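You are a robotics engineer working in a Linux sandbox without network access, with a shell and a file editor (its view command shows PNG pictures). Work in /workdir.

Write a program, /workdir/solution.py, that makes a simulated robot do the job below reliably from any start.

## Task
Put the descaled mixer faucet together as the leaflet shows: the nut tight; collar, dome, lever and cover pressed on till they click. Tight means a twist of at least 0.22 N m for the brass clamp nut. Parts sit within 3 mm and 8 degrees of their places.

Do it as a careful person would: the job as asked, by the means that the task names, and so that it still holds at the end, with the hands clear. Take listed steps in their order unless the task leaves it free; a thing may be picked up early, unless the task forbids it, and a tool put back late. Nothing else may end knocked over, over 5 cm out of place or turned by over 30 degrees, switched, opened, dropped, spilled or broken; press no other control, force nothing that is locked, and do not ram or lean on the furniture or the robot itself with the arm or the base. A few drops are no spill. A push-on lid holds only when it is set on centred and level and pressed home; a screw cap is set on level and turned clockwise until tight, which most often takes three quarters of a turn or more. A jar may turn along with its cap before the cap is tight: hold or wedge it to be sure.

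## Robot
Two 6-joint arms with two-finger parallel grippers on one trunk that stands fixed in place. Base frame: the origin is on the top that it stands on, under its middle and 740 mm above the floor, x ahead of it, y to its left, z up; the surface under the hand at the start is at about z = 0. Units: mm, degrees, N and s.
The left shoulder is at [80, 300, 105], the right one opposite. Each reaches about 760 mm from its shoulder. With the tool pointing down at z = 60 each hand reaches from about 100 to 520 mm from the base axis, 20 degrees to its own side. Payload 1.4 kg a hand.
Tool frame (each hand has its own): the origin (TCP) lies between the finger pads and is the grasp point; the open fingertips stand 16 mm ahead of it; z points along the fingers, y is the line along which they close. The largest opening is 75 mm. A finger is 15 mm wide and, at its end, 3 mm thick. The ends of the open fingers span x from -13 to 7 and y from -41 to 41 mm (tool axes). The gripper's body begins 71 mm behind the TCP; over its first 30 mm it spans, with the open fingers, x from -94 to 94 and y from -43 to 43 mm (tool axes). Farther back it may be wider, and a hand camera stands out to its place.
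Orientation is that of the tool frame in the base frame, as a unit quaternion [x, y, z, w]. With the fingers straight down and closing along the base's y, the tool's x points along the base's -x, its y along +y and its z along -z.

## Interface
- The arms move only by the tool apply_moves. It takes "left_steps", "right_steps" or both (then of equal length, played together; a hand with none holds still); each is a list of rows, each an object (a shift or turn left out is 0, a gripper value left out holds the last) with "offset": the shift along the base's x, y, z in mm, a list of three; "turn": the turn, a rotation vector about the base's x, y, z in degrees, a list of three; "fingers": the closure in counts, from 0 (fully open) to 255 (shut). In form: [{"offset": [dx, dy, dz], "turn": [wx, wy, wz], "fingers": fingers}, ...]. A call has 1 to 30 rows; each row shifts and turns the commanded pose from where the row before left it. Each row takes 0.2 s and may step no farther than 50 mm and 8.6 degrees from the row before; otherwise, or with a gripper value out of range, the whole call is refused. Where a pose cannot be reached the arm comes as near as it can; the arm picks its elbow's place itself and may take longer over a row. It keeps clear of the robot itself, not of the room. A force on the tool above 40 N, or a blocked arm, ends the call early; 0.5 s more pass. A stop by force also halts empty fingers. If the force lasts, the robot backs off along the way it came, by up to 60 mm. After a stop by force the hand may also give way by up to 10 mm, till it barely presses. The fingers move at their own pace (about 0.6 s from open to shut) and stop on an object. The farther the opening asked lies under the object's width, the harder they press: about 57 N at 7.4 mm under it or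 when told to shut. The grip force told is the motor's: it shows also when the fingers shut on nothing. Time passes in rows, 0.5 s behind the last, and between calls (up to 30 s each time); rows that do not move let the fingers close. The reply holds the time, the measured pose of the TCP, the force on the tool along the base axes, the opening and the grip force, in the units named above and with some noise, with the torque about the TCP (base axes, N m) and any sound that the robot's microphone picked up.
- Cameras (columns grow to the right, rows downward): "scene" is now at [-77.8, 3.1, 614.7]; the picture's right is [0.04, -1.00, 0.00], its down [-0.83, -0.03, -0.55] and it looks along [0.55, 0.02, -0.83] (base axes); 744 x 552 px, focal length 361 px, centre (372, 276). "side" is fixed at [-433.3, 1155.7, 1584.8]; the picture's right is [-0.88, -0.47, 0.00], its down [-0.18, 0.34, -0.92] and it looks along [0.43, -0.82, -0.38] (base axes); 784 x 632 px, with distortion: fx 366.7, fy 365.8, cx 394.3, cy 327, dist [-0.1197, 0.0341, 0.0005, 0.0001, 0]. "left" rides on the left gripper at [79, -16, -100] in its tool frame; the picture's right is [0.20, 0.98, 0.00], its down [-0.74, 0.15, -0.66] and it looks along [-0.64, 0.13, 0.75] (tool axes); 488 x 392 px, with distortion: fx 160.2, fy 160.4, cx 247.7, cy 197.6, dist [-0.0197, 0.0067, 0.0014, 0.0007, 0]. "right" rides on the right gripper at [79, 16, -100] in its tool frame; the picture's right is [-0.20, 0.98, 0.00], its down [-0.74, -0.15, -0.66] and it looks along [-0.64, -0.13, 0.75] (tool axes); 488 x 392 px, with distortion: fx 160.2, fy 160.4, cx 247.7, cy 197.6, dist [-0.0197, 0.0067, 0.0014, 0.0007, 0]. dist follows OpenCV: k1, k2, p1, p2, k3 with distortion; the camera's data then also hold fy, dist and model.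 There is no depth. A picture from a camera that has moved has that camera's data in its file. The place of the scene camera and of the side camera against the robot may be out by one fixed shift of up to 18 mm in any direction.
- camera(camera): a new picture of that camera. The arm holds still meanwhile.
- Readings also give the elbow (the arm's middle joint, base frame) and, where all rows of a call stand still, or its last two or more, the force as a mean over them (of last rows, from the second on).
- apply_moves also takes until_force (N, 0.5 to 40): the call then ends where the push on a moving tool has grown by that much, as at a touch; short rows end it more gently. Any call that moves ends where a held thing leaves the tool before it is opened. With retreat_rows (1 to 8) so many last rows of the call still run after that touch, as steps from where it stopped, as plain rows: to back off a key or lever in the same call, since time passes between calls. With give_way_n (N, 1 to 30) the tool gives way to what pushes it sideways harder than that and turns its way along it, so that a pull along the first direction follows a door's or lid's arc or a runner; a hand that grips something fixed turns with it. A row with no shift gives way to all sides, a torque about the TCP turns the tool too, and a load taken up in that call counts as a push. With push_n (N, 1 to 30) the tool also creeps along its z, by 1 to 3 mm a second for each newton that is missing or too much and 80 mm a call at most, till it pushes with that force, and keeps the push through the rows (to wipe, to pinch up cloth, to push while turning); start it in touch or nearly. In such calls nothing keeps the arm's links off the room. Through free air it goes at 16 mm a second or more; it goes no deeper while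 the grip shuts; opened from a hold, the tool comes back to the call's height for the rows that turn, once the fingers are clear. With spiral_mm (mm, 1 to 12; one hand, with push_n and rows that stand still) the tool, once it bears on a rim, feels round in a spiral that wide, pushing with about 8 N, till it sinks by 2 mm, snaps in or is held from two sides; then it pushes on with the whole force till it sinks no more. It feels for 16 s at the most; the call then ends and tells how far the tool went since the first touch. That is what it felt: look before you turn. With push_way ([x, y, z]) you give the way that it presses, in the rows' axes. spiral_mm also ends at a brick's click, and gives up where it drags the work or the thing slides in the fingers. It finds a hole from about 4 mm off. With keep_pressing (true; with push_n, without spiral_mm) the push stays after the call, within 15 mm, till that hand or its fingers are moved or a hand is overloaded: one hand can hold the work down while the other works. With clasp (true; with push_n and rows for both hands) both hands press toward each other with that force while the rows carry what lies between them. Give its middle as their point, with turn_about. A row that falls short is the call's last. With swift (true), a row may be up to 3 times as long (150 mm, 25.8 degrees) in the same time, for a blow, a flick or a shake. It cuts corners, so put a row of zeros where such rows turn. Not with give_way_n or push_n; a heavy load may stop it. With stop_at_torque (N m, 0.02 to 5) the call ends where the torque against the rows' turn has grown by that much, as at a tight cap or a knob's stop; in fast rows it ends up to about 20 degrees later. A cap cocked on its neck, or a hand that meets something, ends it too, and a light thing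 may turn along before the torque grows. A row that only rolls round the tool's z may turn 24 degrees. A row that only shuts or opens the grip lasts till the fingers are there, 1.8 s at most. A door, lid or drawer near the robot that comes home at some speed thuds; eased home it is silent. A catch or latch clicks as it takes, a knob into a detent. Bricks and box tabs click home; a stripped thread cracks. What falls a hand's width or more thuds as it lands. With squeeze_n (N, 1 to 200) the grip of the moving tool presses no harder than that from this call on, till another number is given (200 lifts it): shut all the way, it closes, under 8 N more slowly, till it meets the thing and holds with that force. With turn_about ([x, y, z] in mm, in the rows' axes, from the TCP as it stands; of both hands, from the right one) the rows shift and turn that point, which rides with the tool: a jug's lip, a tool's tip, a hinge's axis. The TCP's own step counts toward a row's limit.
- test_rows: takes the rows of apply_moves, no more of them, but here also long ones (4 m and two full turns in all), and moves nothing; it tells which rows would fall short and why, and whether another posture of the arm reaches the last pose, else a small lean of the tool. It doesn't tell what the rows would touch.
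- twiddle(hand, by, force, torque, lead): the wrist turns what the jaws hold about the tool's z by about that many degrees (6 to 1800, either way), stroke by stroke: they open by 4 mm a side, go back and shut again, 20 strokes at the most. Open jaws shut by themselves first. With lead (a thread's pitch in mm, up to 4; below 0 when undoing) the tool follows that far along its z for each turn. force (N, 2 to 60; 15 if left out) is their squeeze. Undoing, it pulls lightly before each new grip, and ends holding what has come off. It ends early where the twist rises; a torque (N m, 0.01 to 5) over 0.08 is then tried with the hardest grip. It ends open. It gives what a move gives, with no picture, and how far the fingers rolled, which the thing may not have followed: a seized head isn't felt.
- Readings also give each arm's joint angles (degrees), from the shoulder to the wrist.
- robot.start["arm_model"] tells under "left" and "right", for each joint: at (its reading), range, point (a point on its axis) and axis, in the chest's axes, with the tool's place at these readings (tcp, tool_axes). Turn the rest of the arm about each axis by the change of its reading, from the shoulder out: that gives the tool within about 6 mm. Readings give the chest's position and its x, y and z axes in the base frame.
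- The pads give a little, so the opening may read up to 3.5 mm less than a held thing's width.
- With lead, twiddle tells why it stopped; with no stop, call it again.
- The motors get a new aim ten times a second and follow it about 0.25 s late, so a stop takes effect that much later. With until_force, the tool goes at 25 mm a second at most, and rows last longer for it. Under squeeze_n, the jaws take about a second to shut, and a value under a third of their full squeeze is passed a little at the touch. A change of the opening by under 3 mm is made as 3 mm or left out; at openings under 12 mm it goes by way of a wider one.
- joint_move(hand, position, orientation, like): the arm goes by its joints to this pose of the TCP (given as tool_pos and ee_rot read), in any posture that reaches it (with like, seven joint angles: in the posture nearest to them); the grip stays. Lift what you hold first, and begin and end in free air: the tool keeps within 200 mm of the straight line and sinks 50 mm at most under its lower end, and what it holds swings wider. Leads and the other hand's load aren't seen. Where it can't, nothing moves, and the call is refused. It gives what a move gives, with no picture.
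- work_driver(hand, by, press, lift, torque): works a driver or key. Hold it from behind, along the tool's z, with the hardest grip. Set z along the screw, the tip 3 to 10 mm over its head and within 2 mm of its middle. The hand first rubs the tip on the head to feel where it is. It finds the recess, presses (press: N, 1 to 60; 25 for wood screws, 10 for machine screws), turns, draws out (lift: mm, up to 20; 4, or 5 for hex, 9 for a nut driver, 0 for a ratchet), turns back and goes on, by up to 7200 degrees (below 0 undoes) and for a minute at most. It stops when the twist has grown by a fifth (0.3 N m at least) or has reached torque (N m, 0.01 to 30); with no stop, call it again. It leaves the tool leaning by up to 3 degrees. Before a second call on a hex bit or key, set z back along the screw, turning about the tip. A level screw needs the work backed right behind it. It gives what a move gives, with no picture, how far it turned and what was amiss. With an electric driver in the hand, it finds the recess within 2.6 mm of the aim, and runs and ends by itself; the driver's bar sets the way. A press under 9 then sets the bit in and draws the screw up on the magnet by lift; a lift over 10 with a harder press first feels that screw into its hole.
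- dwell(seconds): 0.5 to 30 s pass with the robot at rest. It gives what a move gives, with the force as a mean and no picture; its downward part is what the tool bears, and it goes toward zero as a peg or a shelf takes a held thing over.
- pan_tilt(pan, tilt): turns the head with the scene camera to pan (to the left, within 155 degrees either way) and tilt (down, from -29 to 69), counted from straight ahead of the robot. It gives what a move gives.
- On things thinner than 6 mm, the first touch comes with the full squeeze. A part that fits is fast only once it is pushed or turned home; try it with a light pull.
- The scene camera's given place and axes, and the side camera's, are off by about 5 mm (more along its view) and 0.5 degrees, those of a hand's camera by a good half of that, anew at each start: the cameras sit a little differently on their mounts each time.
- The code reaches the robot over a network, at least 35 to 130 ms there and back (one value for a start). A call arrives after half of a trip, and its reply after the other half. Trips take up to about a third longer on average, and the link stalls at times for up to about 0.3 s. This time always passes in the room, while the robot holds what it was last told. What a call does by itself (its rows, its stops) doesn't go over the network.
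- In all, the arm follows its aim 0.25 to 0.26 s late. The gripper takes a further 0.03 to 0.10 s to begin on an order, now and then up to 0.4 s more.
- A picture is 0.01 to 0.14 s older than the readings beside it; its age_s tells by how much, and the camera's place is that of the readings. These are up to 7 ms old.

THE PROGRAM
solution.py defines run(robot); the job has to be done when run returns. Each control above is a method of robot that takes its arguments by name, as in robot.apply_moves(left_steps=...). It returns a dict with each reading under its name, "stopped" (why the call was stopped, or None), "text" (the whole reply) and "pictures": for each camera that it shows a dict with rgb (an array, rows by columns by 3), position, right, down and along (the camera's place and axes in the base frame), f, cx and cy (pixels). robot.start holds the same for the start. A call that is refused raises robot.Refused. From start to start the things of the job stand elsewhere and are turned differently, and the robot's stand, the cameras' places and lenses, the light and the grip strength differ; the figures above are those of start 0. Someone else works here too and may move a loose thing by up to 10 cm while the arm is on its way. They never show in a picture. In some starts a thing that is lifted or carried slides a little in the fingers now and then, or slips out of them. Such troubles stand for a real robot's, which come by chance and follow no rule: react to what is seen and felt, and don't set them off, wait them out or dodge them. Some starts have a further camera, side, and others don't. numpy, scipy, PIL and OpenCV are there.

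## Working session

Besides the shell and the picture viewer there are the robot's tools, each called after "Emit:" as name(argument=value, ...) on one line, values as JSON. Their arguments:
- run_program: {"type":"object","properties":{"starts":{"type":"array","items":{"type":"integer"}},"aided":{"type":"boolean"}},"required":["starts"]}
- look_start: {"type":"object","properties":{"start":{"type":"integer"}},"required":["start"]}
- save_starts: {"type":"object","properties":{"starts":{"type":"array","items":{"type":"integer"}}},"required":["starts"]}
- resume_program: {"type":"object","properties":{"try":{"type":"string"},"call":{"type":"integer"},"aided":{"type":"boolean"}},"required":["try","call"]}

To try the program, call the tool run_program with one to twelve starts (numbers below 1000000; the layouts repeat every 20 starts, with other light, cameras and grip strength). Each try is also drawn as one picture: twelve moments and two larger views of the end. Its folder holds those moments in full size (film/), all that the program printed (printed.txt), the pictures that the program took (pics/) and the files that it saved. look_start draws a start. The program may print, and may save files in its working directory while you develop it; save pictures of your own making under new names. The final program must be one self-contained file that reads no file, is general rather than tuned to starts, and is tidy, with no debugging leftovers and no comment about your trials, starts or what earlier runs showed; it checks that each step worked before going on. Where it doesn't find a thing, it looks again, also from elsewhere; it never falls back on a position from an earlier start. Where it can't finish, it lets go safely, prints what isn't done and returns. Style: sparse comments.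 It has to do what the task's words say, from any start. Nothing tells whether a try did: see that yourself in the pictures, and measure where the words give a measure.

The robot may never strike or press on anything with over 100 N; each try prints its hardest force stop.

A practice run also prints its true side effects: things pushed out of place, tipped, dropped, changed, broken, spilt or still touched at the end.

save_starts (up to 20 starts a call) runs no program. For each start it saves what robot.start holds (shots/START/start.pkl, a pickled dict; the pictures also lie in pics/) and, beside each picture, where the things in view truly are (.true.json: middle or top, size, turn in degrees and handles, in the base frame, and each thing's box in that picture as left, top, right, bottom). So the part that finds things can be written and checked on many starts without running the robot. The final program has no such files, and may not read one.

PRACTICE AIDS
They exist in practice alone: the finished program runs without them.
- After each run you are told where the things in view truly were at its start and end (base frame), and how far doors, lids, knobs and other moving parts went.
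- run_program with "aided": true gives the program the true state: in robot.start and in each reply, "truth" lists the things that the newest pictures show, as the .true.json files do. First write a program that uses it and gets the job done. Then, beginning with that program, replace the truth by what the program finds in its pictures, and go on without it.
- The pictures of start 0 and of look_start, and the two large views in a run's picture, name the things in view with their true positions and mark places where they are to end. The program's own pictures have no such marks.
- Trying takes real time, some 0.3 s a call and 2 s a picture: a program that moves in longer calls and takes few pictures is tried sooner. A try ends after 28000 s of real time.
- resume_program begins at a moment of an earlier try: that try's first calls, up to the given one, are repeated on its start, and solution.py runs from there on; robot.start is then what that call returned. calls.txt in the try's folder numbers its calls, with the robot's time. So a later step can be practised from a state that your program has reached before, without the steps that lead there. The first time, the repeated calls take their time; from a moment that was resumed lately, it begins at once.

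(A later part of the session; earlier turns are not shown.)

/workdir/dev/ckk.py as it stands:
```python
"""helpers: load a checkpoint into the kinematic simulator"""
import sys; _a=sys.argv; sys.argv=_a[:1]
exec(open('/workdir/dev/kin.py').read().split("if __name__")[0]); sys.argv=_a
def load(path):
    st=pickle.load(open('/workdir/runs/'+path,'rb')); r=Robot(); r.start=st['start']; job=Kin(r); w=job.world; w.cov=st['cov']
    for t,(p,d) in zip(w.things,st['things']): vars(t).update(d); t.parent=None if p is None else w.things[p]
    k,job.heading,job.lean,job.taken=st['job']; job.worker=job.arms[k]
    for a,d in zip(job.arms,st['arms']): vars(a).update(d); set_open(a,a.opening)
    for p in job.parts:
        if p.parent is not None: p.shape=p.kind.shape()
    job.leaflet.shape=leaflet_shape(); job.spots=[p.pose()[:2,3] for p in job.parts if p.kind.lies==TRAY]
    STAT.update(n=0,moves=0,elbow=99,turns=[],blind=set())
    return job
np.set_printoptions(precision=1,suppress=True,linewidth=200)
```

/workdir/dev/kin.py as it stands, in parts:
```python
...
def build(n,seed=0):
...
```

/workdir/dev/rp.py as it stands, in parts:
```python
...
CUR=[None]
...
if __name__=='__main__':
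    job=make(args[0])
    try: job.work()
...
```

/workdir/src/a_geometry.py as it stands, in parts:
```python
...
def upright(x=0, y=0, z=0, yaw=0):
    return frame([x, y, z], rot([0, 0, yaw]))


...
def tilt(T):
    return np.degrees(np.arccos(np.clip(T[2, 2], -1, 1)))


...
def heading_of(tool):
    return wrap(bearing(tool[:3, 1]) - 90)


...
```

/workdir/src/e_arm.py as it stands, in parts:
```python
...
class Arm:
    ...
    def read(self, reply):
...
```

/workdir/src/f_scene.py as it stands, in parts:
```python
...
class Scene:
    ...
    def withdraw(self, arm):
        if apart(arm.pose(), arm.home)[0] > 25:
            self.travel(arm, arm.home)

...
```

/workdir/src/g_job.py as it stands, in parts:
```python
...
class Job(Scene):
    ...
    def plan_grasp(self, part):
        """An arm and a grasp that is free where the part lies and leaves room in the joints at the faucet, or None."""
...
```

Emit:
run_program(starts=[400,401,402,403,404,405,406,407,408,409,410,419])

```text
start 400: the program ran to its end; ended at 488 s after 743 calls; force stops 0; side effects: none; picture: runs/038_start400/film.png
truly, at the start (base frame, mm): faucet body middle [335.0, 11.0, 80.0], turned -115.0 degrees; white glide ring middle [446.0, -201.0, 15.0], turned -92.0 degrees; black seal ring middle [440.0, -341.0, 15.0], turned -92.0 degrees; swivel spout middle [370.0, 345.0, 39.0], turned -90.0 degrees; black seal ring middle [361.0, -197.0, 15.0], turned -92.0 degrees; white glide ring middle [355.0, -337.0, 15.0], turned -92.0 degrees; blue mixer cartridge middle [266.0, -269.0, 41.0], turned -2.0 degrees; chrome collar middle [274.0, -193.0, 10.0], turned -92.0 degrees; brass clamp nut middle [267.0, -343.0, 18.0], turned -92.0 degrees; chrome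 dome middle [451.0, 210.0, 21.0], turned -90.0 degrees; mixer lever middle [308.0, 255.0, 20.0], turned -90.0 degrees; grey screw cover middle [278.0, 192.0, 10.0], turned -90.0 degrees; orange tray middle [363.0, 280.0, 17.0], turned -90.0 degrees; yellow tray middle [358.0, -267.0, 6.0], turned -92.0 degrees; faucet leaflet middle [623.0, 303.0, 133.0], turned -92.0 degrees; address label middle [340.0, 550.0, -225.0], turned -90.0 degrees
truly, at the end (base frame, mm): faucet body middle [385.0, -19.0, 80.0], turned -114.0 degrees; white glide ring middle [447.0, -201.0, 15.0], turned -92.0 degrees; black seal ring middle [441.0, -341.0, 15.0], turned -92.0 degrees; swivel spout middle [370.0, 345.0, 39.0], turned -90.0 degrees; black seal ring middle [362.0, -197.0, 15.0], turned -92.0 degrees; white glide ring middle [356.0, -337.0, 15.0], turned -92.0 degrees; blue mixer cartridge middle [267.0, -270.0, 41.0], turned -2.0 degrees; chrome collar middle [275.0, -194.0, 10.0], turned -92.0 degrees; brass clamp nut middle [267.0, -344.0, 18.0], turned -92.0 degrees; chrome dome middle [451.0, 210.0, 21.0], turned -90.0 degrees; mixer lever middle [308.0, 255.0, 20.0], turned -90.0 degrees; grey screw cover middle [278.0, 192.0, 10.0], turned -90.0 degrees; yellow tray middle [359.0, -267.0, 6.0], turned -92.0 degrees; orange tray middle [363.0, 280.0, 17.0], turned -90.0 degrees; faucet leaflet middle [623.0, 303.0, 133.0], turned -92.0 degrees
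Setback: the grip missed the white glide ring.
Setback: no grasp suits the white glide ring.
Setback: no grasp suits the white glide ring.
Setback: no grasp suits the white glide ring.
Setback: no grasp suits the white glide ring.
Setback: no grasp suits the white glide ring.
Setback: no grasp suits the white glide ring.
Setback: no grasp suits the white glide ring.
Setback: no grasp suits the white glide ring.
Setback: no grasp suits the white glide ring.
Setback: no grasp suits the white glide ring.
Setback: no grasp suits the white glide ring.
Setback: no grasp suits the white glide ring.
Setback: no grasp suits the white glide ring.
Stopped: no grasp suits the white glide ring. Not done: white glide ring, black seal ring, spout, black seal ring, white glide ring, collar, cartridge, nut, dome, lever, cover.

start 401: the program ran to its end; ended at 1152 s after 808 calls; force stops 0; side effects: none; picture: runs/038_start401/film.png
truly, at the start (base frame, mm): faucet body middle [387.0, -27.0, 80.0], turned -80.0 degrees; white glide ring middle [438.0, -251.0, 15.0], turned -84.0 degrees; black seal ring middle [453.0, -390.0, 15.0], turned -84.0 degrees; swivel spout middle [370.0, 295.0, 39.0], turned -90.0 degrees; black seal ring middle [353.0, -261.0, 15.0], turned -84.0 degrees; white glide ring middle [369.0, -400.0, 15.0], turned -84.0 degrees; blue mixer cartridge middle [270.0, -347.0, 41.0], turned 6.0 degrees; chrome collar middle [267.0, -270.0, 10.0], turned -84.0 degrees; brass clamp nut middle [282.0, -419.0, 18.0], turned -84.0 degrees; chrome dome middle [451.0, 160.0, 21.0], turned -90.0 degrees; mixer lever middle [308.0, 205.0, 20.0], turned -90.0 degrees; yellow tray middle [361.0, -330.0, 6.0], turned -84.0 degrees; orange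 tray middle [363.0, 230.0, 17.0], turned -90.0 degrees; faucet leaflet middle [620.0, 235.0, 133.0], turned -89.0 degrees; label feeder middle [366.0, 500.0, -262.0], turned -90.0 degrees
truly, at the end (base frame, mm): faucet body middle [321.0, -69.0, 80.0], turned -81.0 degrees; white glide ring middle [322.0, -69.0, 77.0], turned -50.0 degrees; black seal ring middle [321.0, -69.0, 128.0], turned -27.0 degrees; swivel spout middle [272.0, -17.0, 119.0], turned -137.0 degrees; black seal ring middle [321.0, -69.0, 82.0], turned -50.0 degrees; white glide ring middle [321.0, -69.0, 133.0], turned -4.0 degrees; blue mixer cartridge middle [320.0, -69.0, 163.0], turned -81.0 degrees; chrome collar middle [321.0, -69.0, 142.0], turned -41.0 degrees; brass clamp nut middle [321.0, -69.0, 163.0], turned -29.0 degrees; chrome dome middle [321.0, -69.0, 165.0], turned -124.0 degrees; mixer lever middle [288.0, -74.0, 199.0], turned -81.0 degrees; grey screw cover middle [321.0, -69.0, 215.0], turned -108.0 degrees; yellow tray middle [361.0, -330.0, 6.0], turned -84.0 degrees; orange tray middle [363.0, 230.0, 17.0], turned -90.0 degrees; faucet leaflet middle [620.0, 235.0, 133.0], turned -89.0 degrees
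Setback: the cartridge is not where it was.
The faucet is put together.

start 402: the program ran to its end; ended at 1190 s after 810 calls; force stops 0; side effects: none; picture: runs/038_start402/film.png
truly, at the start (base frame, mm): faucet body middle [400.0, -20.0, 80.0], turned -78.0 degrees; white glide ring middle [478.0, -253.0, 15.0], turned -96.0 degrees; black seal ring middle [464.0, -392.0, 15.0], turned -96.0 degrees; swivel spout middle [370.0, 295.0, 39.0], turned -90.0 degrees; black seal ring middle [393.0, -244.0, 15.0], turned -96.0 degrees; white glide ring middle [379.0, -384.0, 15.0], turned -96.0 degrees; blue mixer cartridge middle [294.0, -311.0, 41.0], turned -6.0 degrees; chrome collar middle [307.0, -236.0, 10.0], turned -96.0 degrees; brass clamp nut middle [291.0, -385.0, 18.0], turned -96.0 degrees; chrome dome middle [451.0, 160.0, 21.0], turned -90.0 degrees; mixer lever middle [308.0, 205.0, 20.0], turned -90.0 degrees; yellow tray middle [386.0, -314.0, 6.0], turned -96.0 degrees; orange tray middle [363.0, 230.0, 17.0], turned -90.0 degrees; faucet leaflet middle [630.0, 236.0, 133.0], turned -89.0 degrees; label feeder middle [366.0, 500.0, -262.0], turned -90.0 degrees
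truly, at the end (base frame, mm): faucet body middle [400.0, -20.0, 80.0], turned -78.0 degrees; white glide ring middle [400.0, -20.0, 133.0], turned -64.0 degrees; black seal ring middle [400.0, -20.0, 128.0], turned -40.0 degrees; swivel spout middle [348.0, 28.0, 119.0], turned -133.0 degrees; black seal ring middle [401.0, -20.0, 82.0], turned -50.0 degrees; white glide ring middle [401.0, -21.0, 77.0], turned -43.0 degrees; blue mixer cartridge middle [399.0, -20.0, 163.0], turned -79.0 degrees; chrome collar middle [400.0, -20.0, 142.0], turned -51.0 degrees; brass clamp nut middle [400.0, -20.0, 163.0], turned -51.0 degrees; chrome dome middle [400.0, -20.0, 165.0], turned -104.0 degrees; mixer lever middle [368.0, -27.0, 199.0], turned -78.0 degrees; grey screw cover middle [400.0, -20.0, 215.0], turned -78.0 degrees; orange tray middle [363.0, 230.0, 17.0], turned -90.0 degrees; yellow tray middle [387.0, -315.0, 6.0], turned -96.0 degrees; faucet leaflet middle [630.0, 236.0, 133.0], turned -89.0 degrees
Setback: the left hand lost what it held.
Setback: the right hand lost what it held.
The faucet is put together.

start 403: the program ran to its end; ended at 2701 s after 1686 calls; force stops 0; side effects: none; picture: runs/038_start403/film.png
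truly, at the start (base frame, mm): faucet body middle [302.0, -145.0, 80.0], turned -95.0 degrees; white glide ring middle [400.0, -333.0, 15.0], turned -79.0 degrees; black seal ring middle [428.0, -470.0, 15.0], turned -79.0 degrees; swivel spout middle [320.0, 195.0, 39.0], turned -90.0 degrees; black seal ring middle [317.0, -350.0, 15.0], turned -79.0 degrees; white glide ring middle [344.0, -487.0, 15.0], turned -79.0 degrees; blue mixer cartridge middle [242.0, -443.0, 41.0], turned 11.0 degrees; chrome collar middle [231.0, -367.0, 10.0], turned -79.0 degrees; brass clamp nut middle [260.0, -515.0, 18.0], turned -79.0 degrees; chrome dome middle [401.0, 60.0, 21.0], turned -90.0 degrees; mixer lever middle [258.0, 105.0, 20.0], turned -90.0 degrees; grey screw cover middle [228.0, 42.0, 10.0], turned -90.0 degrees; yellow tray middle [330.0, -419.0, 6.0], turned -79.0 degrees; orange tray middle [313.0, 130.0, 17.0], turned -90.0 degrees; faucet leaflet middle [565.0, 114.0, 133.0], turned -90.0 degrees; address label middle [290.0, 400.0, -225.0], turned -90.0 degrees
truly, at the end (base frame, mm): faucet body middle [302.0, -145.0, 80.0], turned -95.0 degrees; white glide ring middle [302.0, -145.0, 133.0], turned -17.0 degrees; black seal ring middle [302.0, -145.0, 128.0], turned 67.0 degrees; swivel spout middle [238.0, -113.0, 119.0], turned -116.0 degrees; black seal ring middle [302.0, -145.0, 82.0], turned 6.0 degrees; white glide ring middle [302.0, -145.0, 77.0], turned 18.0 degrees; blue mixer cartridge middle [300.0, -145.0, 163.0], turned -96.0 degrees; chrome collar middle [302.0, -145.0, 142.0], turned -7.0 degrees; brass clamp nut middle [302.0, -145.0, 163.0], turned -14.0 degrees; chrome dome middle [302.0, -145.0, 165.0], turned -64.0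 degrees; mixer lever middle [22.0, -176.0, 16.0], turned -19.0 degrees; grey screw cover middle [237.0, 85.0, 10.0], turned -103.0 degrees; yellow tray middle [331.0, -418.0, 6.0], turned -78.0 degrees; orange tray middle [337.0, 149.0, 17.0], turned -101.0 degrees; faucet leaflet middle [597.0, 115.0, 133.0], turned -90.0 degrees; address label middle [290.0, 400.0, -225.0], turned -90.0 degrees
Setback: the grip missed the black seal ring.
Setback: the lever does not seat.
Setback: the grip missed the lever.
Setback: the lever is not where it was.
Setback: no grasp suits the lever.
Setback: the lever does not seat.
Setback: the lever does not seat.
Setback: no grasp suits the lever.
Setback: no grasp suits the lever.
Setback: no grasp suits the spout's pipe.
Setback: no grasp suits the spout's pipe.
Setback: no grasp suits the spout's pipe.
Setback: no grasp suits the spout's pipe.
Setback: no grasp suits the spout's pipe.
Setback: no grasp suits the spout's pipe.
Stopped: no grasp suits the spout's pipe. Not done: lever, cover.

start 404: the program ran to its end; ended at 1439 s after 956 calls; force stops 0; side effects: none; picture: runs/038_start404/film.png
truly, at the start (base frame, mm): faucet body middle [357.0, -53.0, 80.0], turned -82.0 degrees; white glide ring middle [447.0, -252.0, 15.0], turned -90.0 degrees; black seal ring middle [448.0, -392.0, 15.0], turned -90.0 degrees; swivel spout middle [370.0, 295.0, 39.0], turned -90.0 degrees; black seal ring middle [362.0, -252.0, 15.0], turned -90.0 degrees; white glide ring middle [363.0, -392.0, 15.0], turned -90.0 degrees; blue mixer cartridge middle [270.0, -329.0, 41.0], turned 0.0 degrees; chrome collar middle [275.0, -253.0, 10.0], turned -90.0 degrees; brass clamp nut middle [275.0, -403.0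, 18.0], turned -90.0 degrees; chrome dome middle [451.0, 160.0, 21.0], turned -90.0 degrees; mixer lever middle [308.0, 205.0, 20.0], turned -90.0 degrees; yellow tray middle [362.0, -322.0, 6.0], turned -90.0 degrees; orange tray middle [363.0, 230.0, 17.0], turned -90.0 degrees; faucet leaflet middle [618.0, 268.0, 133.0], turned -92.0 degrees; address label middle [340.0, 500.0, -225.0], turned -90.0 degrees; label feeder middle [366.0, 500.0, -262.0], turned -90.0 degrees
truly, at the end (base frame, mm): faucet body middle [357.0, -53.0, 80.0], turned -82.0 degrees; white glide ring middle [357.0, -54.0, 77.0], turned -56.0 degrees; black seal ring middle [356.0, -53.0, 128.0], turned -25.0 degrees; swivel spout middle [309.0, -1.0, 119.0], turned -137.0 degrees; black seal ring middle [357.0, -54.0, 82.0], turned -50.0 degrees; white glide ring middle [356.0, -53.0, 133.0], turned -42.0 degrees; blue mixer cartridge middle [355.0, -53.0, 163.0], turned -82.0 degrees; chrome collar middle [357.0, -53.0, 142.0], turned -50.0 degrees; brass clamp nut middle [357.0, -53.0, 163.0], turned -39.0 degrees; chrome dome middle [357.0, -53.0, 165.0], turned -120.0 degrees; mixer lever middle [324.0, -56.0, 199.0], turned -84.0 degrees; grey screw cover middle [356.0, -53.0, 215.0], turned -62.0 degrees; yellow tray middle [362.0, -322.0, 6.0], turned -90.0 degrees; orange tray middle [366.0, 229.0, 17.0], turned -90.0 degrees; faucet leaflet middle [618.0, 268.0, 133.0], turned -92.0 degrees
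Setback: the lever does not go on.
Setback: the cover slid in the grip.
The faucet is put together.

start 405: the program ran to its end; ended at 1671 s after 2470 calls; force stops 0; side effects: none; picture: runs/038_start405/film.png
truly, at the start (base frame, mm): faucet body middle [301.0, 66.0, 80.0], turned -102.0 degrees; white glide ring middle [364.0, -155.0, 15.0], turned -90.0 degrees; black seal ring middle [363.0, -295.0, 15.0], turned -90.0 degrees; swivel spout middle [272.0, 393.0, 39.0], turned -90.0 degrees; black seal ring middle [279.0, -155.0, 15.0], turned -90.0 degrees; white glide ring middle [278.0, -295.0, 15.0], turned -90.0 degrees; blue mixer cartridge middle [187.0, -231.0, 41.0], turned 0.0 degrees; chrome collar middle [192.0, -155.0, 10.0], turned -90.0 degrees; brass clamp nut middle [190.0, -305.0, 18.0], turned -90.0 degrees; chrome dome middle [352.0, 258.0, 21.0], turned -90.0 degrees; mixer lever middle [209.0, 303.0, 20.0], turned -90.0 degrees; faucet leaflet middle [531.0, 362.0, 133.0], turned -90.0 degrees; yellow tray middle [279.0, -225.0, 6.0], turned -90.0 degrees; orange tray middle [264.0, 328.0, 17.0], turned -90.0 degrees
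truly, at the end (base frame, mm): faucet body middle [300.0, 66.0, 80.0], turned -102.0 degrees; white glide ring middle [300.0, 66.0, 133.0], turned -57.0 degrees; black seal ring middle [301.0, 66.0, 128.0], turned -30.0 degrees; swivel spout middle [275.0, 132.0, 119.0], turned -159.0 degrees; black seal ring middle [301.0, 65.0, 82.0], turned -54.0 degrees; white glide ring middle [300.0, 65.0, 77.0], turned -26.0 degrees; blue mixer cartridge middle [299.0, 66.0, 163.0], turned -101.0 degrees; chrome collar middle [300.0, 66.0, 142.0], turned -112.0 degrees; brass clamp nut middle [300.0, 66.0, 163.0], turned 180.0 degrees; chrome dome middle [300.0, 66.0, 165.0], turned -95.0 degrees; mixer lever middle [268.0, 73.0, 199.0], turned -101.0 degrees; grey screw cover middle [300.0, 66.0, 215.0], turned 171.0 degrees; orange tray middle [264.0, 328.0, 17.0], turned -90.0 degrees; yellow tray middle [279.0, -226.0, 6.0], turned -90.0 degrees; faucet leaflet middle [531.0, 362.0, 133.0], turned -90.0 degrees
Setback: the white glide ring does not go on.
Setback: the right hand is held up.
The faucet is put together.

start 406: the program ran to its end; ended at 1305 s after 927 calls; force stops 0; side effects: none; picture: runs/038_start406/film.png
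truly, at the start (base frame, mm): faucet body middle [318.0, 37.0, 80.0], turned -95.0 degrees; white glide ring middle [389.0, -142.0, 15.0], turned -88.0 degrees; black seal ring middle [395.0, -282.0, 15.0], turned -88.0 degrees; swivel spout middle [320.0, 395.0, 39.0], turned -90.0 degrees; black seal ring middle [305.0, -145.0, 15.0], turned -88.0 degrees; white glide ring middle [310.0, -285.0, 15.0], turned -88.0 degrees; blue mixer cartridge middle [215.0, -225.0, 41.0], turned 2.0 degrees; chrome collar middle [218.0, -148.0, 10.0], turned -88.0 degrees; brass clamp nut middle [222.0, -298.0, 18.0], turned -88.0 degrees; chrome dome middle [401.0, 260.0, 21.0], turned -90.0 degrees; mixer lever middle [258.0, 305.0, 20.0], turned -90.0 degrees; grey screw cover middle [228.0, 242.0, 10.0], turned -90.0 degrees; orange tray middle [313.0, 330.0, 17.0], turned -90.0 degrees; yellow tray middle [307.0, -215.0, 6.0], turned -88.0 degrees; faucet leaflet middle [586.0, 373.0, 133.0], turned -90.0 degrees; cream tray middle [355.0, 390.0, -294.0], turned -90.0 degrees
truly, at the end (base frame, mm): faucet body middle [318.0, 37.0, 80.0], turned -95.0 degrees; white glide ring middle [318.0, 36.0, 77.0], turned -62.0 degrees; black seal ring middle [318.0, 37.0, 128.0], turned -36.0 degrees; swivel spout middle [283.0, 99.0, 119.0], turned -150.0 degrees; black seal ring middle [318.0, 37.0, 82.0], turned -54.0 degrees; white glide ring middle [318.0, 37.0, 133.0], turned -39.0 degrees; blue mixer cartridge middle [316.0, 38.0, 163.0], turned -95.0 degrees; chrome collar middle [318.0, 37.0, 142.0], turned -88.0 degrees; brass clamp nut middle [318.0, 37.0, 163.0], turned -35.0 degrees; chrome dome middle [318.0, 37.0, 165.0], turned -129.0 degrees; mixer lever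 middle [285.0, 41.0, 199.0], turned -96.0 degrees; grey screw cover middle [318.0, 38.0, 215.0], turned -77.0 degrees; orange tray middle [313.0, 330.0, 17.0], turned -90.0 degrees; yellow tray middle [307.0, -215.0, 6.0], turned -88.0 degrees; faucet leaflet middle [586.0, 373.0, 133.0], turned -90.0 degrees
Setback: the grip missed the cartridge.
Setback: the cartridge is not where it was.
The faucet is put together.

start 407: the program ran to its end; ended at 1079 s after 708 calls; force stops 0; side effects: none; picture: runs/038_start407/film.png
truly, at the start (base frame, mm): faucet body middle [286.0, -44.0, 80.0], turned -104.0 degrees; white glide ring middle [416.0, -244.0, 15.0], turned -85.0 degrees; black seal ring middle [427.0, -384.0, 15.0], turned -85.0 degrees; swivel spout middle [321.0, 298.0, 39.0], turned -91.0 degrees; black seal ring middle [331.0, -251.0, 15.0], turned -85.0 degrees; white glide ring middle [343.0, -391.0, 15.0], turned -85.0 degrees; blue mixer cartridge middle [246.0, -335.0, 41.0], turned 5.0 degrees; chrome collar middle [245.0, -258.0, 10.0], turned -85.0 degrees; brass clamp nut middle [256.0, -408.0, 18.0], turned -85.0 degrees; chrome dome middle [400.0, 162.0, 21.0], turned -91.0 degrees; mixer lever middle [258.0, 209.0, 20.0], turned -91.0 degrees; yellow tray middle [337.0, -321.0, 6.0], turned -85.0 degrees; orange tray middle [313.0, 233.0, 17.0], turned -91.0 degrees; faucet leaflet middle [563.0, 240.0, 133.0], turned -90.0 degrees; label feeder middle [316.0, 500.0, -262.0], turned -90.0 degrees
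truly, at the end (base frame, mm): faucet body middle [286.0, -44.0, 80.0], turned -104.0 degrees; white glide ring middle [286.0, -43.0, 133.0], turned -44.0 degrees; black seal ring middle [286.0, -44.0, 128.0], turned -18.0 degrees; swivel spout middle [261.0, 23.0, 119.0], turned -159.0 degrees; black seal ring middle [286.0, -44.0, 82.0], turned -37.0 degrees; white glide ring middle [286.0, -44.0, 77.0], turned -25.0 degrees; blue mixer cartridge middle [284.0, -43.0, 163.0], turned -104.0 degrees; chrome collar middle [286.0, -44.0, 142.0], turned -28.0 degrees; brass clamp nut middle [286.0, -44.0, 163.0], turned -17.0 degrees; chrome dome middle [286.0, -44.0, 165.0], turned -125.0 degrees; mixer lever middle [254.0, -34.0, 199.0], turned -106.0 degrees; grey screw cover middle [285.0, -43.0, 215.0], turned -87.0 degrees; yellow tray middle [337.0, -321.0, 6.0], turned -85.0 degrees; orange tray middle [313.0, 233.0, 17.0], turned -91.0 degrees; faucet leaflet middle [563.0, 240.0, 133.0], turned -90.0 degrees
The faucet is put together.

start 408: the program ran to its end; ended at 1115 s after 806 calls; force stops 0; side effects: none; picture: runs/038_start408/film.png
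truly, at the start (base frame, mm): faucet body middle [307.0, 65.0, 80.0], turned -69.0 degrees; white glide ring middle [391.0, -149.0, 15.0], turned -82.0 degrees; black seal ring middle [410.0, -288.0, 15.0], turned -82.0 degrees; swivel spout middle [320.0, 395.0, 39.0], turned -90.0 degrees; black seal ring middle [307.0, -161.0, 15.0], turned -82.0 degrees; white glide ring middle [326.0, -299.0, 15.0], turned -82.0 degrees; blue mixer cartridge middle [226.0, -249.0, 41.0], turned 8.0 degrees; chrome collar middle [220.0, -173.0, 10.0], turned -82.0 degrees; brass clamp nut middle [240.0, -321.0, 18.0], turned -82.0 degrees; chrome dome middle [401.0, 260.0, 21.0], turned -90.0 degrees; mixer lever middle [258.0, 305.0, 20.0], turned -90.0 degrees; orange tray middle [313.0, 330.0, 17.0], turned -90.0 degrees; yellow tray middle [316.0, -230.0, 6.0], turned -82.0 degrees; faucet leaflet middle [568.0, 336.0, 133.0], turned -91.0 degrees; cream tray middle [355.0, 390.0, -294.0], turned -90.0 degrees
truly, at the end (base frame, mm): faucet body middle [308.0, 65.0, 80.0], turned -69.0 degrees; white glide ring middle [307.0, 64.0, 77.0], turned -51.0 degrees; black seal ring middle [307.0, 65.0, 128.0], turned -24.0 degrees; swivel spout middle [248.0, 104.0, 119.0], turned -123.0 degrees; black seal ring middle [307.0, 65.0, 82.0], turned -50.0 degrees; white glide ring middle [308.0, 65.0, 133.0], turned -27.0 degrees; blue mixer cartridge middle [307.0, 65.0, 163.0], turned -69.0 degrees; chrome collar middle [308.0, 65.0, 142.0], turned -44.0 degrees; brass clamp nut middle [308.0, 65.0, 163.0], turned -14.0 degrees; chrome dome middle [308.0, 65.0, 165.0], turned -127.0 degrees; mixer lever middle [277.0, 53.0, 199.0], turned -69.0 degrees; grey screw cover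 middle [308.0, 65.0, 215.0], turned -75.0 degrees; orange tray middle [313.0, 330.0, 17.0], turned -90.0 degrees; yellow tray middle [316.0, -230.0, 6.0], turned -82.0 degrees; faucet leaflet middle [568.0, 336.0, 133.0], turned -91.0 degrees
The faucet is put together.

start 409: the program ran to its end; ended at 2973 s after 2066 calls; force stops 0; side effects: none; picture: runs/038_start409/film.png
truly, at the start (base frame, mm): faucet body middle [350.0, 3.0, 80.0], turned -114.0 degrees; white glide ring middle [462.0, -222.0, 15.0], turned -98.0 degrees; black seal ring middle [443.0, -361.0, 15.0], turned -98.0 degrees; swivel spout middle [370.0, 345.0, 39.0], turned -90.0 degrees; black seal ring middle [378.0, -210.0, 15.0], turned -98.0 degrees; white glide ring middle [359.0, -349.0, 15.0], turned -98.0 degrees; blue mixer cartridge middle [277.0, -273.0, 41.0], turned -8.0 degrees; chrome collar middle [292.0, -198.0, 10.0], turned -98.0 degrees; brass clamp nut middle [270.0, -347.0, 18.0], turned -98.0 degrees; chrome dome middle [451.0, 210.0, 21.0], turned -90.0 degrees; mixer lever middle [308.0, 255.0, 20.0], turned -90.0 degrees; grey screw cover middle [278.0, 192.0, 10.0], turned -90.0 degrees; orange tray middle [363.0, 280.0, 17.0], turned -90.0 degrees; yellow tray middle [369.0, -280.0, 6.0], turned -98.0 degrees; faucet leaflet middle [627.0, 306.0, 133.0], turned -89.0 degrees
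truly, at the end (base frame, mm): faucet body middle [350.0, 3.0, 80.0], turned -114.0 degrees; white glide ring middle [350.0, 4.0, 133.0], turned -63.0 degrees; black seal ring middle [350.0, 3.0, 128.0], turned -41.0 degrees; swivel spout middle [337.0, 73.0, 119.0], turned -169.0 degrees; black seal ring middle [350.0, 3.0, 82.0], turned -52.0 degrees; white glide ring middle [350.0, 3.0, 77.0], turned -51.0 degrees; blue mixer cartridge middle [348.0, 4.0, 163.0], turned -114.0 degrees; chrome collar middle [350.0, 3.0, 142.0], turned -95.0 degrees; brass clamp nut middle [350.0, 3.0, 163.0], turned -58.0 degrees; chrome dome middle [350.0, 3.0, 165.0], turned -123.0 degrees; mixer lever middle [320.0, 17.0, 199.0], turned -115.0 degrees; grey screw cover middle [349.0, 3.0, 215.0], turned -109.0 degrees; orange tray middle [363.0, 280.0, 17.0], turned -90.0 degrees; yellow tray middle [369.0, -280.0, 6.0], turned -98.0 degrees; faucet leaflet middle [627.0, 306.0, 133.0], turned -89.0 degrees
Setback: the spout does not point the right way.
Setback: the spout does not point the right way.
Setback: the spout does not point the right way.
Setback: the spout does not point the right way.
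Setback: the spout does not point the right way.
Setback: the spout does not point the right way.
Setback: the spout does not point the right way.
Setback: the spout does not point the right way.
Setback: the spout does not point the right way.
Setback: the spout does not point the right way.
Setback: the spout does not point the right way.
Setback: the spout does not point the right way.
The faucet is put together.

start 410: the program ran to its end; ended at 2295 s after 1508 calls; force stops 0; side effects: none; picture: runs/038_start410/film.png
truly, at the start (base frame, mm): faucet body middle [376.0, -4.0, 80.0], turned -85.0 degrees; white glide ring middle [482.0, -216.0, 15.0], turned -94.0 degrees; black seal ring middle [472.0, -356.0, 15.0], turned -94.0 degrees; swivel spout middle [370.0, 345.0, 39.0], turned -90.0 degrees; black seal ring middle [397.0, -210.0, 15.0], turned -94.0 degrees; white glide ring middle [387.0, -350.0, 15.0], turned -94.0 degrees; blue mixer cartridge middle [300.0, -280.0, 41.0], turned -4.0 degrees; chrome collar middle [310.0, -204.0, 10.0], turned -94.0 degrees; brass clamp nut middle [299.0, -354.0, 18.0], turned -94.0 degrees; chrome dome middle [451.0, 210.0, 21.0], turned -90.0 degrees; mixer lever middle [308.0, 255.0, 20.0], turned -90.0 degrees; orange tray middle [363.0, 280.0, 17.0], turned -90.0 degrees; yellow tray middle [392.0, -280.0, 6.0], turned -94.0 degrees; faucet leaflet middle [618.0, 279.0, 133.0], turned -92.0 degrees; address label middle [340.0, 550.0, -225.0], turned -90.0 degrees
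truly, at the end (base frame, mm): faucet body middle [377.0, -5.0, 80.0], turned -85.0 degrees; white glide ring middle [377.0, -5.0, 77.0], turned -58.0 degrees; black seal ring middle [377.0, -5.0, 128.0], turned -39.0 degrees; swivel spout middle [332.0, 51.0, 119.0], turned -141.0 degrees; black seal ring middle [377.0, -5.0, 82.0], turned -61.0 degrees; white glide ring middle [377.0, -4.0, 133.0], turned -41.0 degrees; blue mixer cartridge middle [375.0, -4.0, 163.0], turned -86.0 degrees; chrome collar middle [377.0, -5.0, 142.0], turned -50.0 degrees; brass clamp nut middle [377.0, -5.0, 163.0], turned -49.0 degrees; chrome dome middle [377.0, -5.0, 165.0], turned -122.0 degrees; mixer lever middle [343.0, -7.0, 199.0], turned -85.0 degrees; grey screw cover middle [376.0, -4.0, 215.0], turned -62.0 degrees; orange tray middle [364.0, 279.0, 17.0], turned -90.0 degrees; yellow tray middle [393.0, -280.0, 6.0], turned -94.0 degrees; faucet leaflet middle [618.0, 279.0, 133.0], turned -92.0 degrees
Setback: the right hand lost what it held.
Setback: the cartridge is not where it was.
Setback: the cover slid in the grip.
Setback: the cover is not where it was.
Setback: the cover slid in the grip.
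Setback: the cover does not go on.
Setback: the cover does not go on.
The faucet is put together.

start 419: the program ran to its end; ended at 1073 s after 747 calls; force stops 0; side effects: none; picture: runs/038_start419/film.png
truly, at the start (base frame, mm): faucet body middle [320.0, -138.0, 80.0], turned -85.0 degrees; white glide ring middle [416.0, -349.0, 15.0], turned -92.0 degrees; black seal ring middle [411.0, -489.0, 15.0], turned -92.0 degrees; swivel spout middle [320.0, 195.0, 39.0], turned -90.0 degrees; black seal ring middle [331.0, -346.0, 15.0], turned -92.0 degrees; white glide ring middle [327.0, -486.0, 15.0], turned -92.0 degrees; blue mixer cartridge middle [237.0, -419.0, 41.0], turned -2.0 degrees; chrome collar middle [244.0, -343.0, 10.0], turned -92.0 degrees; brass clamp nut middle [238.0, -493.0, 18.0], turned -92.0 degrees; chrome dome middle [401.0, 60.0, 21.0], turned -90.0 degrees; mixer lever middle [258.0, 105.0, 20.0], turned -90.0 degrees; grey screw cover middle [228.0, 42.0, 10.0], turned -90.0 degrees; yellow tray middle [329.0, -416.0, 6.0], turned -92.0 degrees; orange tray middle [313.0, 130.0, 17.0], turned -90.0 degrees; faucet leaflet middle [573.0, 129.0, 133.0], turned -93.0 degrees; label feeder middle [316.0, 400.0, -262.0], turned -90.0 degrees
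truly, at the end (base frame, mm): faucet body middle [320.0, -138.0, 80.0], turned -85.0 degrees; white glide ring middle [320.0, -138.0, 133.0], turned -54.0 degrees; black seal ring middle [320.0, -138.0, 128.0], turned -14.0 degrees; swivel spout middle [275.0, -83.0, 119.0], turned -141.0 degrees; black seal ring middle [320.0, -139.0, 82.0], turned -34.0 degrees; white glide ring middle [320.0, -138.0, 77.0], turned -45.0 degrees; blue mixer cartridge middle [319.0, -138.0, 163.0], turned -85.0 degrees; chrome collar middle [320.0, -138.0, 142.0], turned -27.0 degrees; brass clamp nut middle [320.0, -138.0, 163.0], turned -25.0 degrees; chrome dome middle [320.0, -138.0, 165.0], turned -85.0 degrees; mixer lever middle [287.0, -141.0, 199.0], turned -85.0 degrees; grey screw cover middle [320.0, -138.0, 215.0], turned -83.0 degrees; yellow tray middle [329.0, -416.0, 6.0], turned -92.0 degrees; orange tray middle [313.0, 130.0, 17.0], turned -90.0 degrees; faucet leaflet middle [573.0, 129.0, 133.0], turned -93.0 degrees
The faucet is put together.
```

```bash
cd /workdir; cp -r src old/src_038; cp solution.py old/solution_038.py; cat dev/rp.py | head -40 | cut -c1-200; export OMP_NUM_THREADS=1; (timeout 100 python dev/rp.py 038_start400 > /tmp/r400.txt 2>&1 &); (timeout 100 python dev/rp.py 038_start409 > /tmp/r409.txt 2>&1 &) ; sleep 50; head -24 runs/re_038_start400/log.txt | cut -c1-200; echo; grep -E "swivel|swung|spou" runs/re_038_start409/log.txt | head -24 | cut -c1-170
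```

```text
"""rp.py [-s SRC] RUN: replays a clean run's pictures, with perfect motion between them. Logs to runs/re_RUN/log.txt."""
import sys,glob,pickle,json,os,re,cv2,numpy as np
args=sys.argv[1:]; SRC='/workdir/src'
if args[:1]==['-s']: SRC,args=args[1],args[2:]
G=globals()
for f in sorted(glob.glob(SRC+'/[a-y]_*.py'))+['/workdir/dev/z_dev.py']: exec(compile(open(f).read(),f,'exec'),G)
class End(Exception): pass
def pic(f): d=json.load(open(f[:-3]+'json')); d['rgb']=cv2.imread(f)[:,:,::-1].copy(); return d
class Robot:
    class Refused(Exception): pass
    def __init__(s,run):
        s.start=pickle.load(open(f"/workdir/shots/{int(run.split('start')[-1])%20}/start.pkl",'rb')); d=f'/workdir/runs/{run}/pics/'
        s.start['pictures']={c:pic(d+f'000_{c}.png') for c in('left','right')}; s.k=0
        s.files=sorted((f for f in glob.glob(d+'*.png') if '/000_' not in f),key=lambda f:int(f.split('/')[-1].split('_')[0]))
    def camera(s,camera):
        if s.k>=len(s.files) or camera not in s.files[s.k].split('/')[-1]: raise End(f'picture {s.k} wanted {camera}: {s.files[s.k:s.k+1]}')
        s.k+=1; DEV['base']=int(s.files[s.k-1].split('/')[-1].split('_')[0]); return {'pictures':{camera:pic(s.files[s.k-1])}}
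def set_open(arm,o):
    arm.opening=o; ys=max(o,.1)/2*np.array([1,-1]); arm.tool.shape=[finger(FINGER,y,swell=1.5) for y in ys]+[Hull(box(-85,10,-50,50,-160,-68))]
def follow(s,path,free=True,**o): s.links.q=s.command=np.clip(path[-1],*s.links.range.T); return True
def reach(s,poses):
    qs=[s.joints_for(s.eased(p)) for p in poses]
    return all(q is not None and min(*(q-s.links.range[:,0]),*(s.links.range[:,1]-q))>-.5 for q in qs)
def push(s,p,f): s.clicked=True; return True
Arm.follow,Arm.would_reach,Arm.push=follow,reach,push
Arm.grip=lambda s,o,sq=200:set_open(s,o if o else CUR[0].kind.width-1)
CUR=[None]
class Re(Job):
    def install(s,part): CUR[0]=part; super().install(part)
    def locate_anchor(s,shot,thing,*a):
        was,there=thing.pose(),thing.present; met=super().locate_anchor(shot,thing,*a)
        if there and max(apart(was,thing.pose()))>10: say('MOVED',thing.name,thing.pose()[:2,3],round(bearing(thing.pose()[:3,0])),round(met,2))
        return met
def make(run):
    r=Robot(run); d=f'/workdir/runs/re_{run}'; os.makedirs(d,exist_ok=True); os.chdir(d); DEV['log']=open('log.txt','w'); DEV['start']=r.start
    job=DEV['job']=Re(r)
    for arm in job.arms:
        arm.mount=MOUNT(arm); arm.camera.T=arm.mount.copy(); arm.links.q=arm.links.solve(viewpoint(r.start['pictures'][arm.side])@inverse(arm.mount),arm.links.q)
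    return job
def MOUNT(arm):
[9] find | body.80 #1 joints=[-0.3  0.7  0.3  1.3 -2.4  0.6]
[13] tie | body.74 #2 joints=[-1.4 -0.4  0.9  2.5 -2.3  1.3] mount=[-2.  -0.6  3.1]
[18] tie | body.78 #3 joints=[ 1.3 -0.2  0.  -0.9 -0.  -2.1] mount=[ 3.2 -0.7 -1.4]
[22] find | body.73 yell.61 #4 joints=[-1.5 -0.4  1.   2.1 -2.3  1.9]
[27] find | body.77 yell.61 WR.89 BR.91 BR.80 WR.88 coll.62 cart.57 nut.70 #5 joints=[-1.5 -0.3  0.9  2.1 -2.2  2.1]
[32] find | body.72 oran.73 #6 joints=[ 0.9 -0.2 -0.2 -1.  -0.4 -3.1]
[36] find | body.77 oran.71 spou.54 dome.48 leve.62 cove.95 #7 joints=[ 0.8 -0.2 -0.3 -0.7 -0.3 -3.1]
CHECKPOINT s call 36 cpu 13
[36] plan WR at [ 439.2 -205.9   12. ] t0.0 y-180.0 arm=right heading=54.0 lean=42.0 post=40.6 room=53.7
[46] approach WR at [ 437.6 -206.2   12. ] t0.0 y-180.0 | yell.63 #8 met=0.74
[49] approach WR at [ 437.5 -206.1   11.9] t0.0 y-180.0 | #9 met=0.7
[49] gripped WR at [ 437.5 -206.1   11.9] t0.0 y-180.0 opening=52
[62] lifted WR at [ 388.7 -218.4  183.1] t25.6 y136.9 palm [0 0 0][0 0 0] | #10 met=0 opening=52
[62] SETBACK the white glide ring slid in the grip
[62] plan WR at [ 437.5 -206.1   11.9] t0.0 y-180.0 arm=right heading=54.0 lean=42.0 post=40.6 room=53.5
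[66] approach WR at [ 438.8 -205.3   11.9] t0.0 y-180.0 | body.72 yell.64 oran.60 #11 met=0.88
[121] approach WR at [ 439.8 -205.3   12. ] t0.0 y-180.0 | body.70 yell.61 #12 met=0.88
[121] gripped WR at [ 439.8 -205.3   12. ] t0.0 y-180.0 opening=52
[125] lifted WR at [ 410.2 -249.9  184.6] t26.2 y176.3 palm [0 0 0][0 0 0] | #13 met=0 opening=52
[125] SETBACK the white glide ring slid in the grip
[125] plan WR at [ 439.8 -205.3   12. ] t0.0 y-180.0 arm=right heading=54.0 lean=42.0 post=40.7 room=53.6
[177] approach WR at [ 440.4 -205.4   12. ] t0.0 y-180.0 | body.69 yell.62 #14 met=0.9
[182] approach WR at [ 439.8 -205.5   12.1] t0.0 y-180.0 | body.74 yell.61 oran.61 #15 met=0.89
[182] gripped WR at [ 439.8 -205.5   12.1] t0.0 y-180.0 opening=52

[36] find | body.71 oran.76 spou.57 dome.49 leve.63 cove.96 #7 joints=[-0.4  0.1 -0.3  0.4 -0.   1.1]
[146] plan spou at [442.9 345.7   3.9] t0.0 y176.6 arm=left heading=26.8 lean=34.0 post=-48.9 room=36.6
[155] approach spou at [441.  345.9   4. ] t0.0 y-179.5 | oran.76 #21 met=0.56
[158] approach spou at [441.1 345.7   4. ] t0.0 y-179.6 | #22 met=0.38
[158] gripped spou at [441.1 345.7   4. ] t0.0 y-179.6 opening=52
[165] lifted spou at [434.5 343.1  52.4] t2.1 y179.4 palm [ 2  0 -2][0 0 0] | #23 met=0.58 opening=52
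[170] align spou on [  1.4   1.1 173. ] t0.8 y-55.0 palm [ 2  0 -1][0 0 0] | body.70 | body.72 #24 met=0.55 opening=52
[177] align spou on [ -0.4   1.6 168.9] t0.3 y-55.4 palm [ 2  0 -1][0 0 0] | body.68 | body.73 #25 met=0.54 opening=52
[186] depth spou on [  0.3   0.3 146.7] t0.3 y-55.4 palm [ 2  0 -1][0 0 0] | body.66 | body.71 #26 opening=52
[200] released spou on [-0.   0.1 85.4] t0.6 y-54.0 | body.65 | body.74 #27 met=0.59 fast=1 lean=114.9
[205] swivel spou on [-0.1  0.1 85.1] t0.7 y-58.0 | body.75 | body.74 #28 met=0.59
```

```bash
cd /workdir; sed -n 44,126p runs/038_start400/calls.txt | awk '{print $1,$2,$4}' | awk '{ if ($3==p) {n++} else { if (p) printf "%s x%d @%s; ", p,n,f; p=$3; n=1; f=$1"/"$2} } END {print p,n}'; grep -E "swivel|swung|spou" runs/re_038_start409/log.txt | sed -n 11,24p | cut -c1-170; tail -3 /tmp/r409.txt; python - <<'E'
import cv2,glob,numpy as np
f=sorted(glob.glob('/workdir/runs/038_start400/pics/*.png'),key=lambda f:int(f.split('/')[-1].split('_')[0])); f=[x for x in f if 40<int(x.split('/')[-1].split('_')[0])][:4]
g=sorted(glob.glob('/workdir/runs/038_start409/pics/*.png'),key=lambda f:int(f.split('/')[-1].split('_')[0])); g=[x for x in g if 200<int(x.split('/')[-1].split('_')[0])][:4]
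print([x.split('/')[-1] for x in f+g])
cv2.imwrite('/tmp/a.png',np.vstack([np.hstack([cv2.imread(x)[::-1,::-1] for x in l]) for l in (f,g)]))
E
```

```text
apply_moves x6 @44/44.2; test_rows x2 @50/55.9; apply_moves x1 @52/58.8; camera x1 @53/58.9; test_rows x2 @54/60.5; apply_moves x1 @56/63.2; camera x1 @57/63.2; test_rows x1 @58/71.3; apply_moves x1 @59/74.5; test_rows x1 @60/74.7; apply_moves x1 @61/77.7; test_rows x39 @62/84.1; apply_moves x3 @101/90.1; test_rows x2 @104/93.0; apply_moves x1 @106/95.5; camera x1 @107/95.5; test_rows x2 @108/97.3; apply_moves x1 @110/100.0; camera x1 @111/100.1; test_rows x1 @112/108.9; apply_moves x1 @113/111.9; test_rows 13
[205] swivel spou on [-0.1  0.1 85.1] t0.7 y-58.0 | body.75 | body.74 #28 met=0.59
['046_right.png', '049_right.png', '062_right.png', '066_right.png', '204_left.png', '205_right.png', '222_left.png', '223_right.png']
```

View /tmp/a.png

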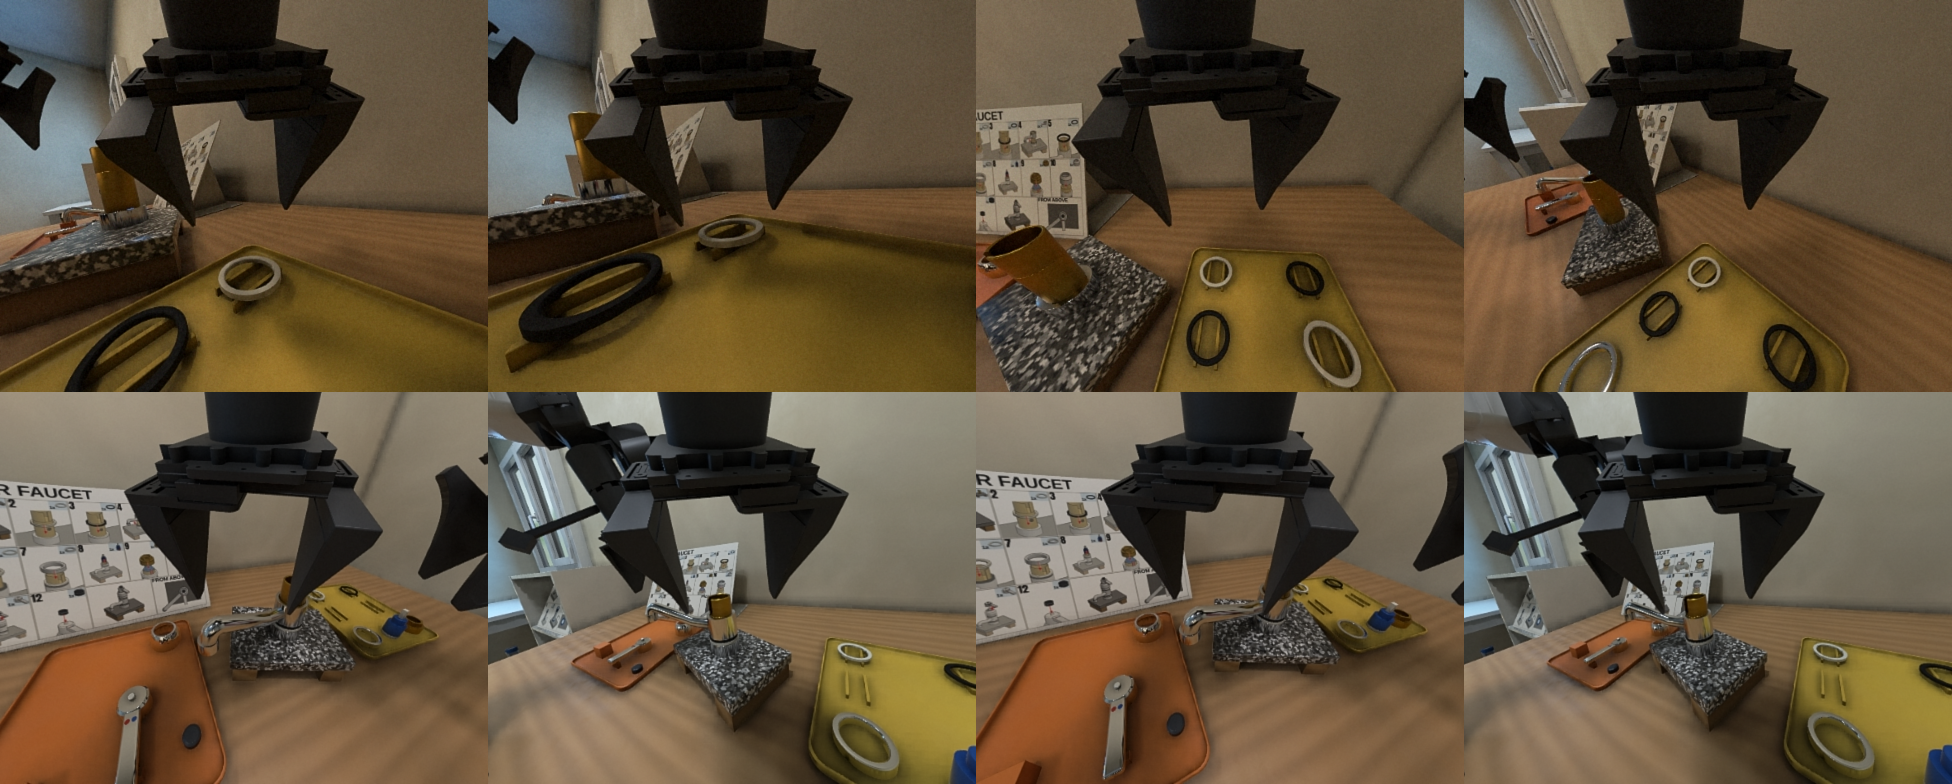

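```bash
cd /workdir; cat > /tmp/t5.py <<'E'
exec(open('/workdir/dev/ckk.py').read())
for n in (0,4):
    job=build(n); STAT.update(n=0,moves=0,elbow=99,turns=[],blind=set()); part=job.parts[0]; CUR[0]=part
    if n==0: job.body.T=upright(385,-19,0,156)
    for a in job.arms: job.withdraw(a)
    for m in (0,1,2,3):
        part.misses=[np.eye(4)]*m; p=job.plan_grasp(part); print(n,m,p and (p[0].side,round(180-tilt(p[1])),round(heading_of(p[1]))),flush=True)
E
export OMP_NUM_THREADS=1; timeout 60 python /tmp/t5.py > /tmp/t5.txt 2>&1 &
cat > /tmp/t6.py <<'E'
import sys; sys.argv=['x']
src=open('/workdir/dev/rp.py').read(); exec(src[:src.index('if __name__')] if 'if __name__' in src else src[:src.index('job=make')])
E
tail -12 dev/rp.py | cut -c1-200; tail -4 runs/re_038_start409/log.txt | cut -c1-200; wait; cat /tmp/t5.txt
```

```text
def make(run):
    r=Robot(run); d=f'/workdir/runs/re_{run}'; os.makedirs(d,exist_ok=True); os.chdir(d); DEV['log']=open('log.txt','w'); DEV['start']=r.start
    job=DEV['job']=Re(r)
    for arm in job.arms:
        arm.mount=MOUNT(arm); arm.camera.T=arm.mount.copy(); arm.links.q=arm.links.solve(viewpoint(r.start['pictures'][arm.side])@inverse(arm.mount),arm.links.q)
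    return job
def MOUNT(arm):
    s0=pickle.load(open('/workdir/shots/0/start.pkl','rb')); R=type('R',(),dict(start=s0))(); return Arm(R,World(),arm.side).mount
if __name__=='__main__':
    job=make(args[0])
    try: job.work()
    except End as e: say('END',e)
[205] swivel spou on [-0.1  0.1 85.1] t0.7 y-58.0 | body.75 | body.74 #28 met=0.59
CHECKPOINT 2 call 205 cpu 39
[205] plan BR at [ 444.8 -361.    12. ] t0.0 y180.0 arm=right heading=-9.0 lean=26.0 post=46.0 room=24.6
END picture 42 wanted right: ['/workdir/runs/038_start409/pics/222_left.png']
0 0 ('right', 42, 54)
0 1 None
0 2 None
0 3 None
4 0 ('right', 42, 7)
4 1 None
4 2 None
4 3 None
```

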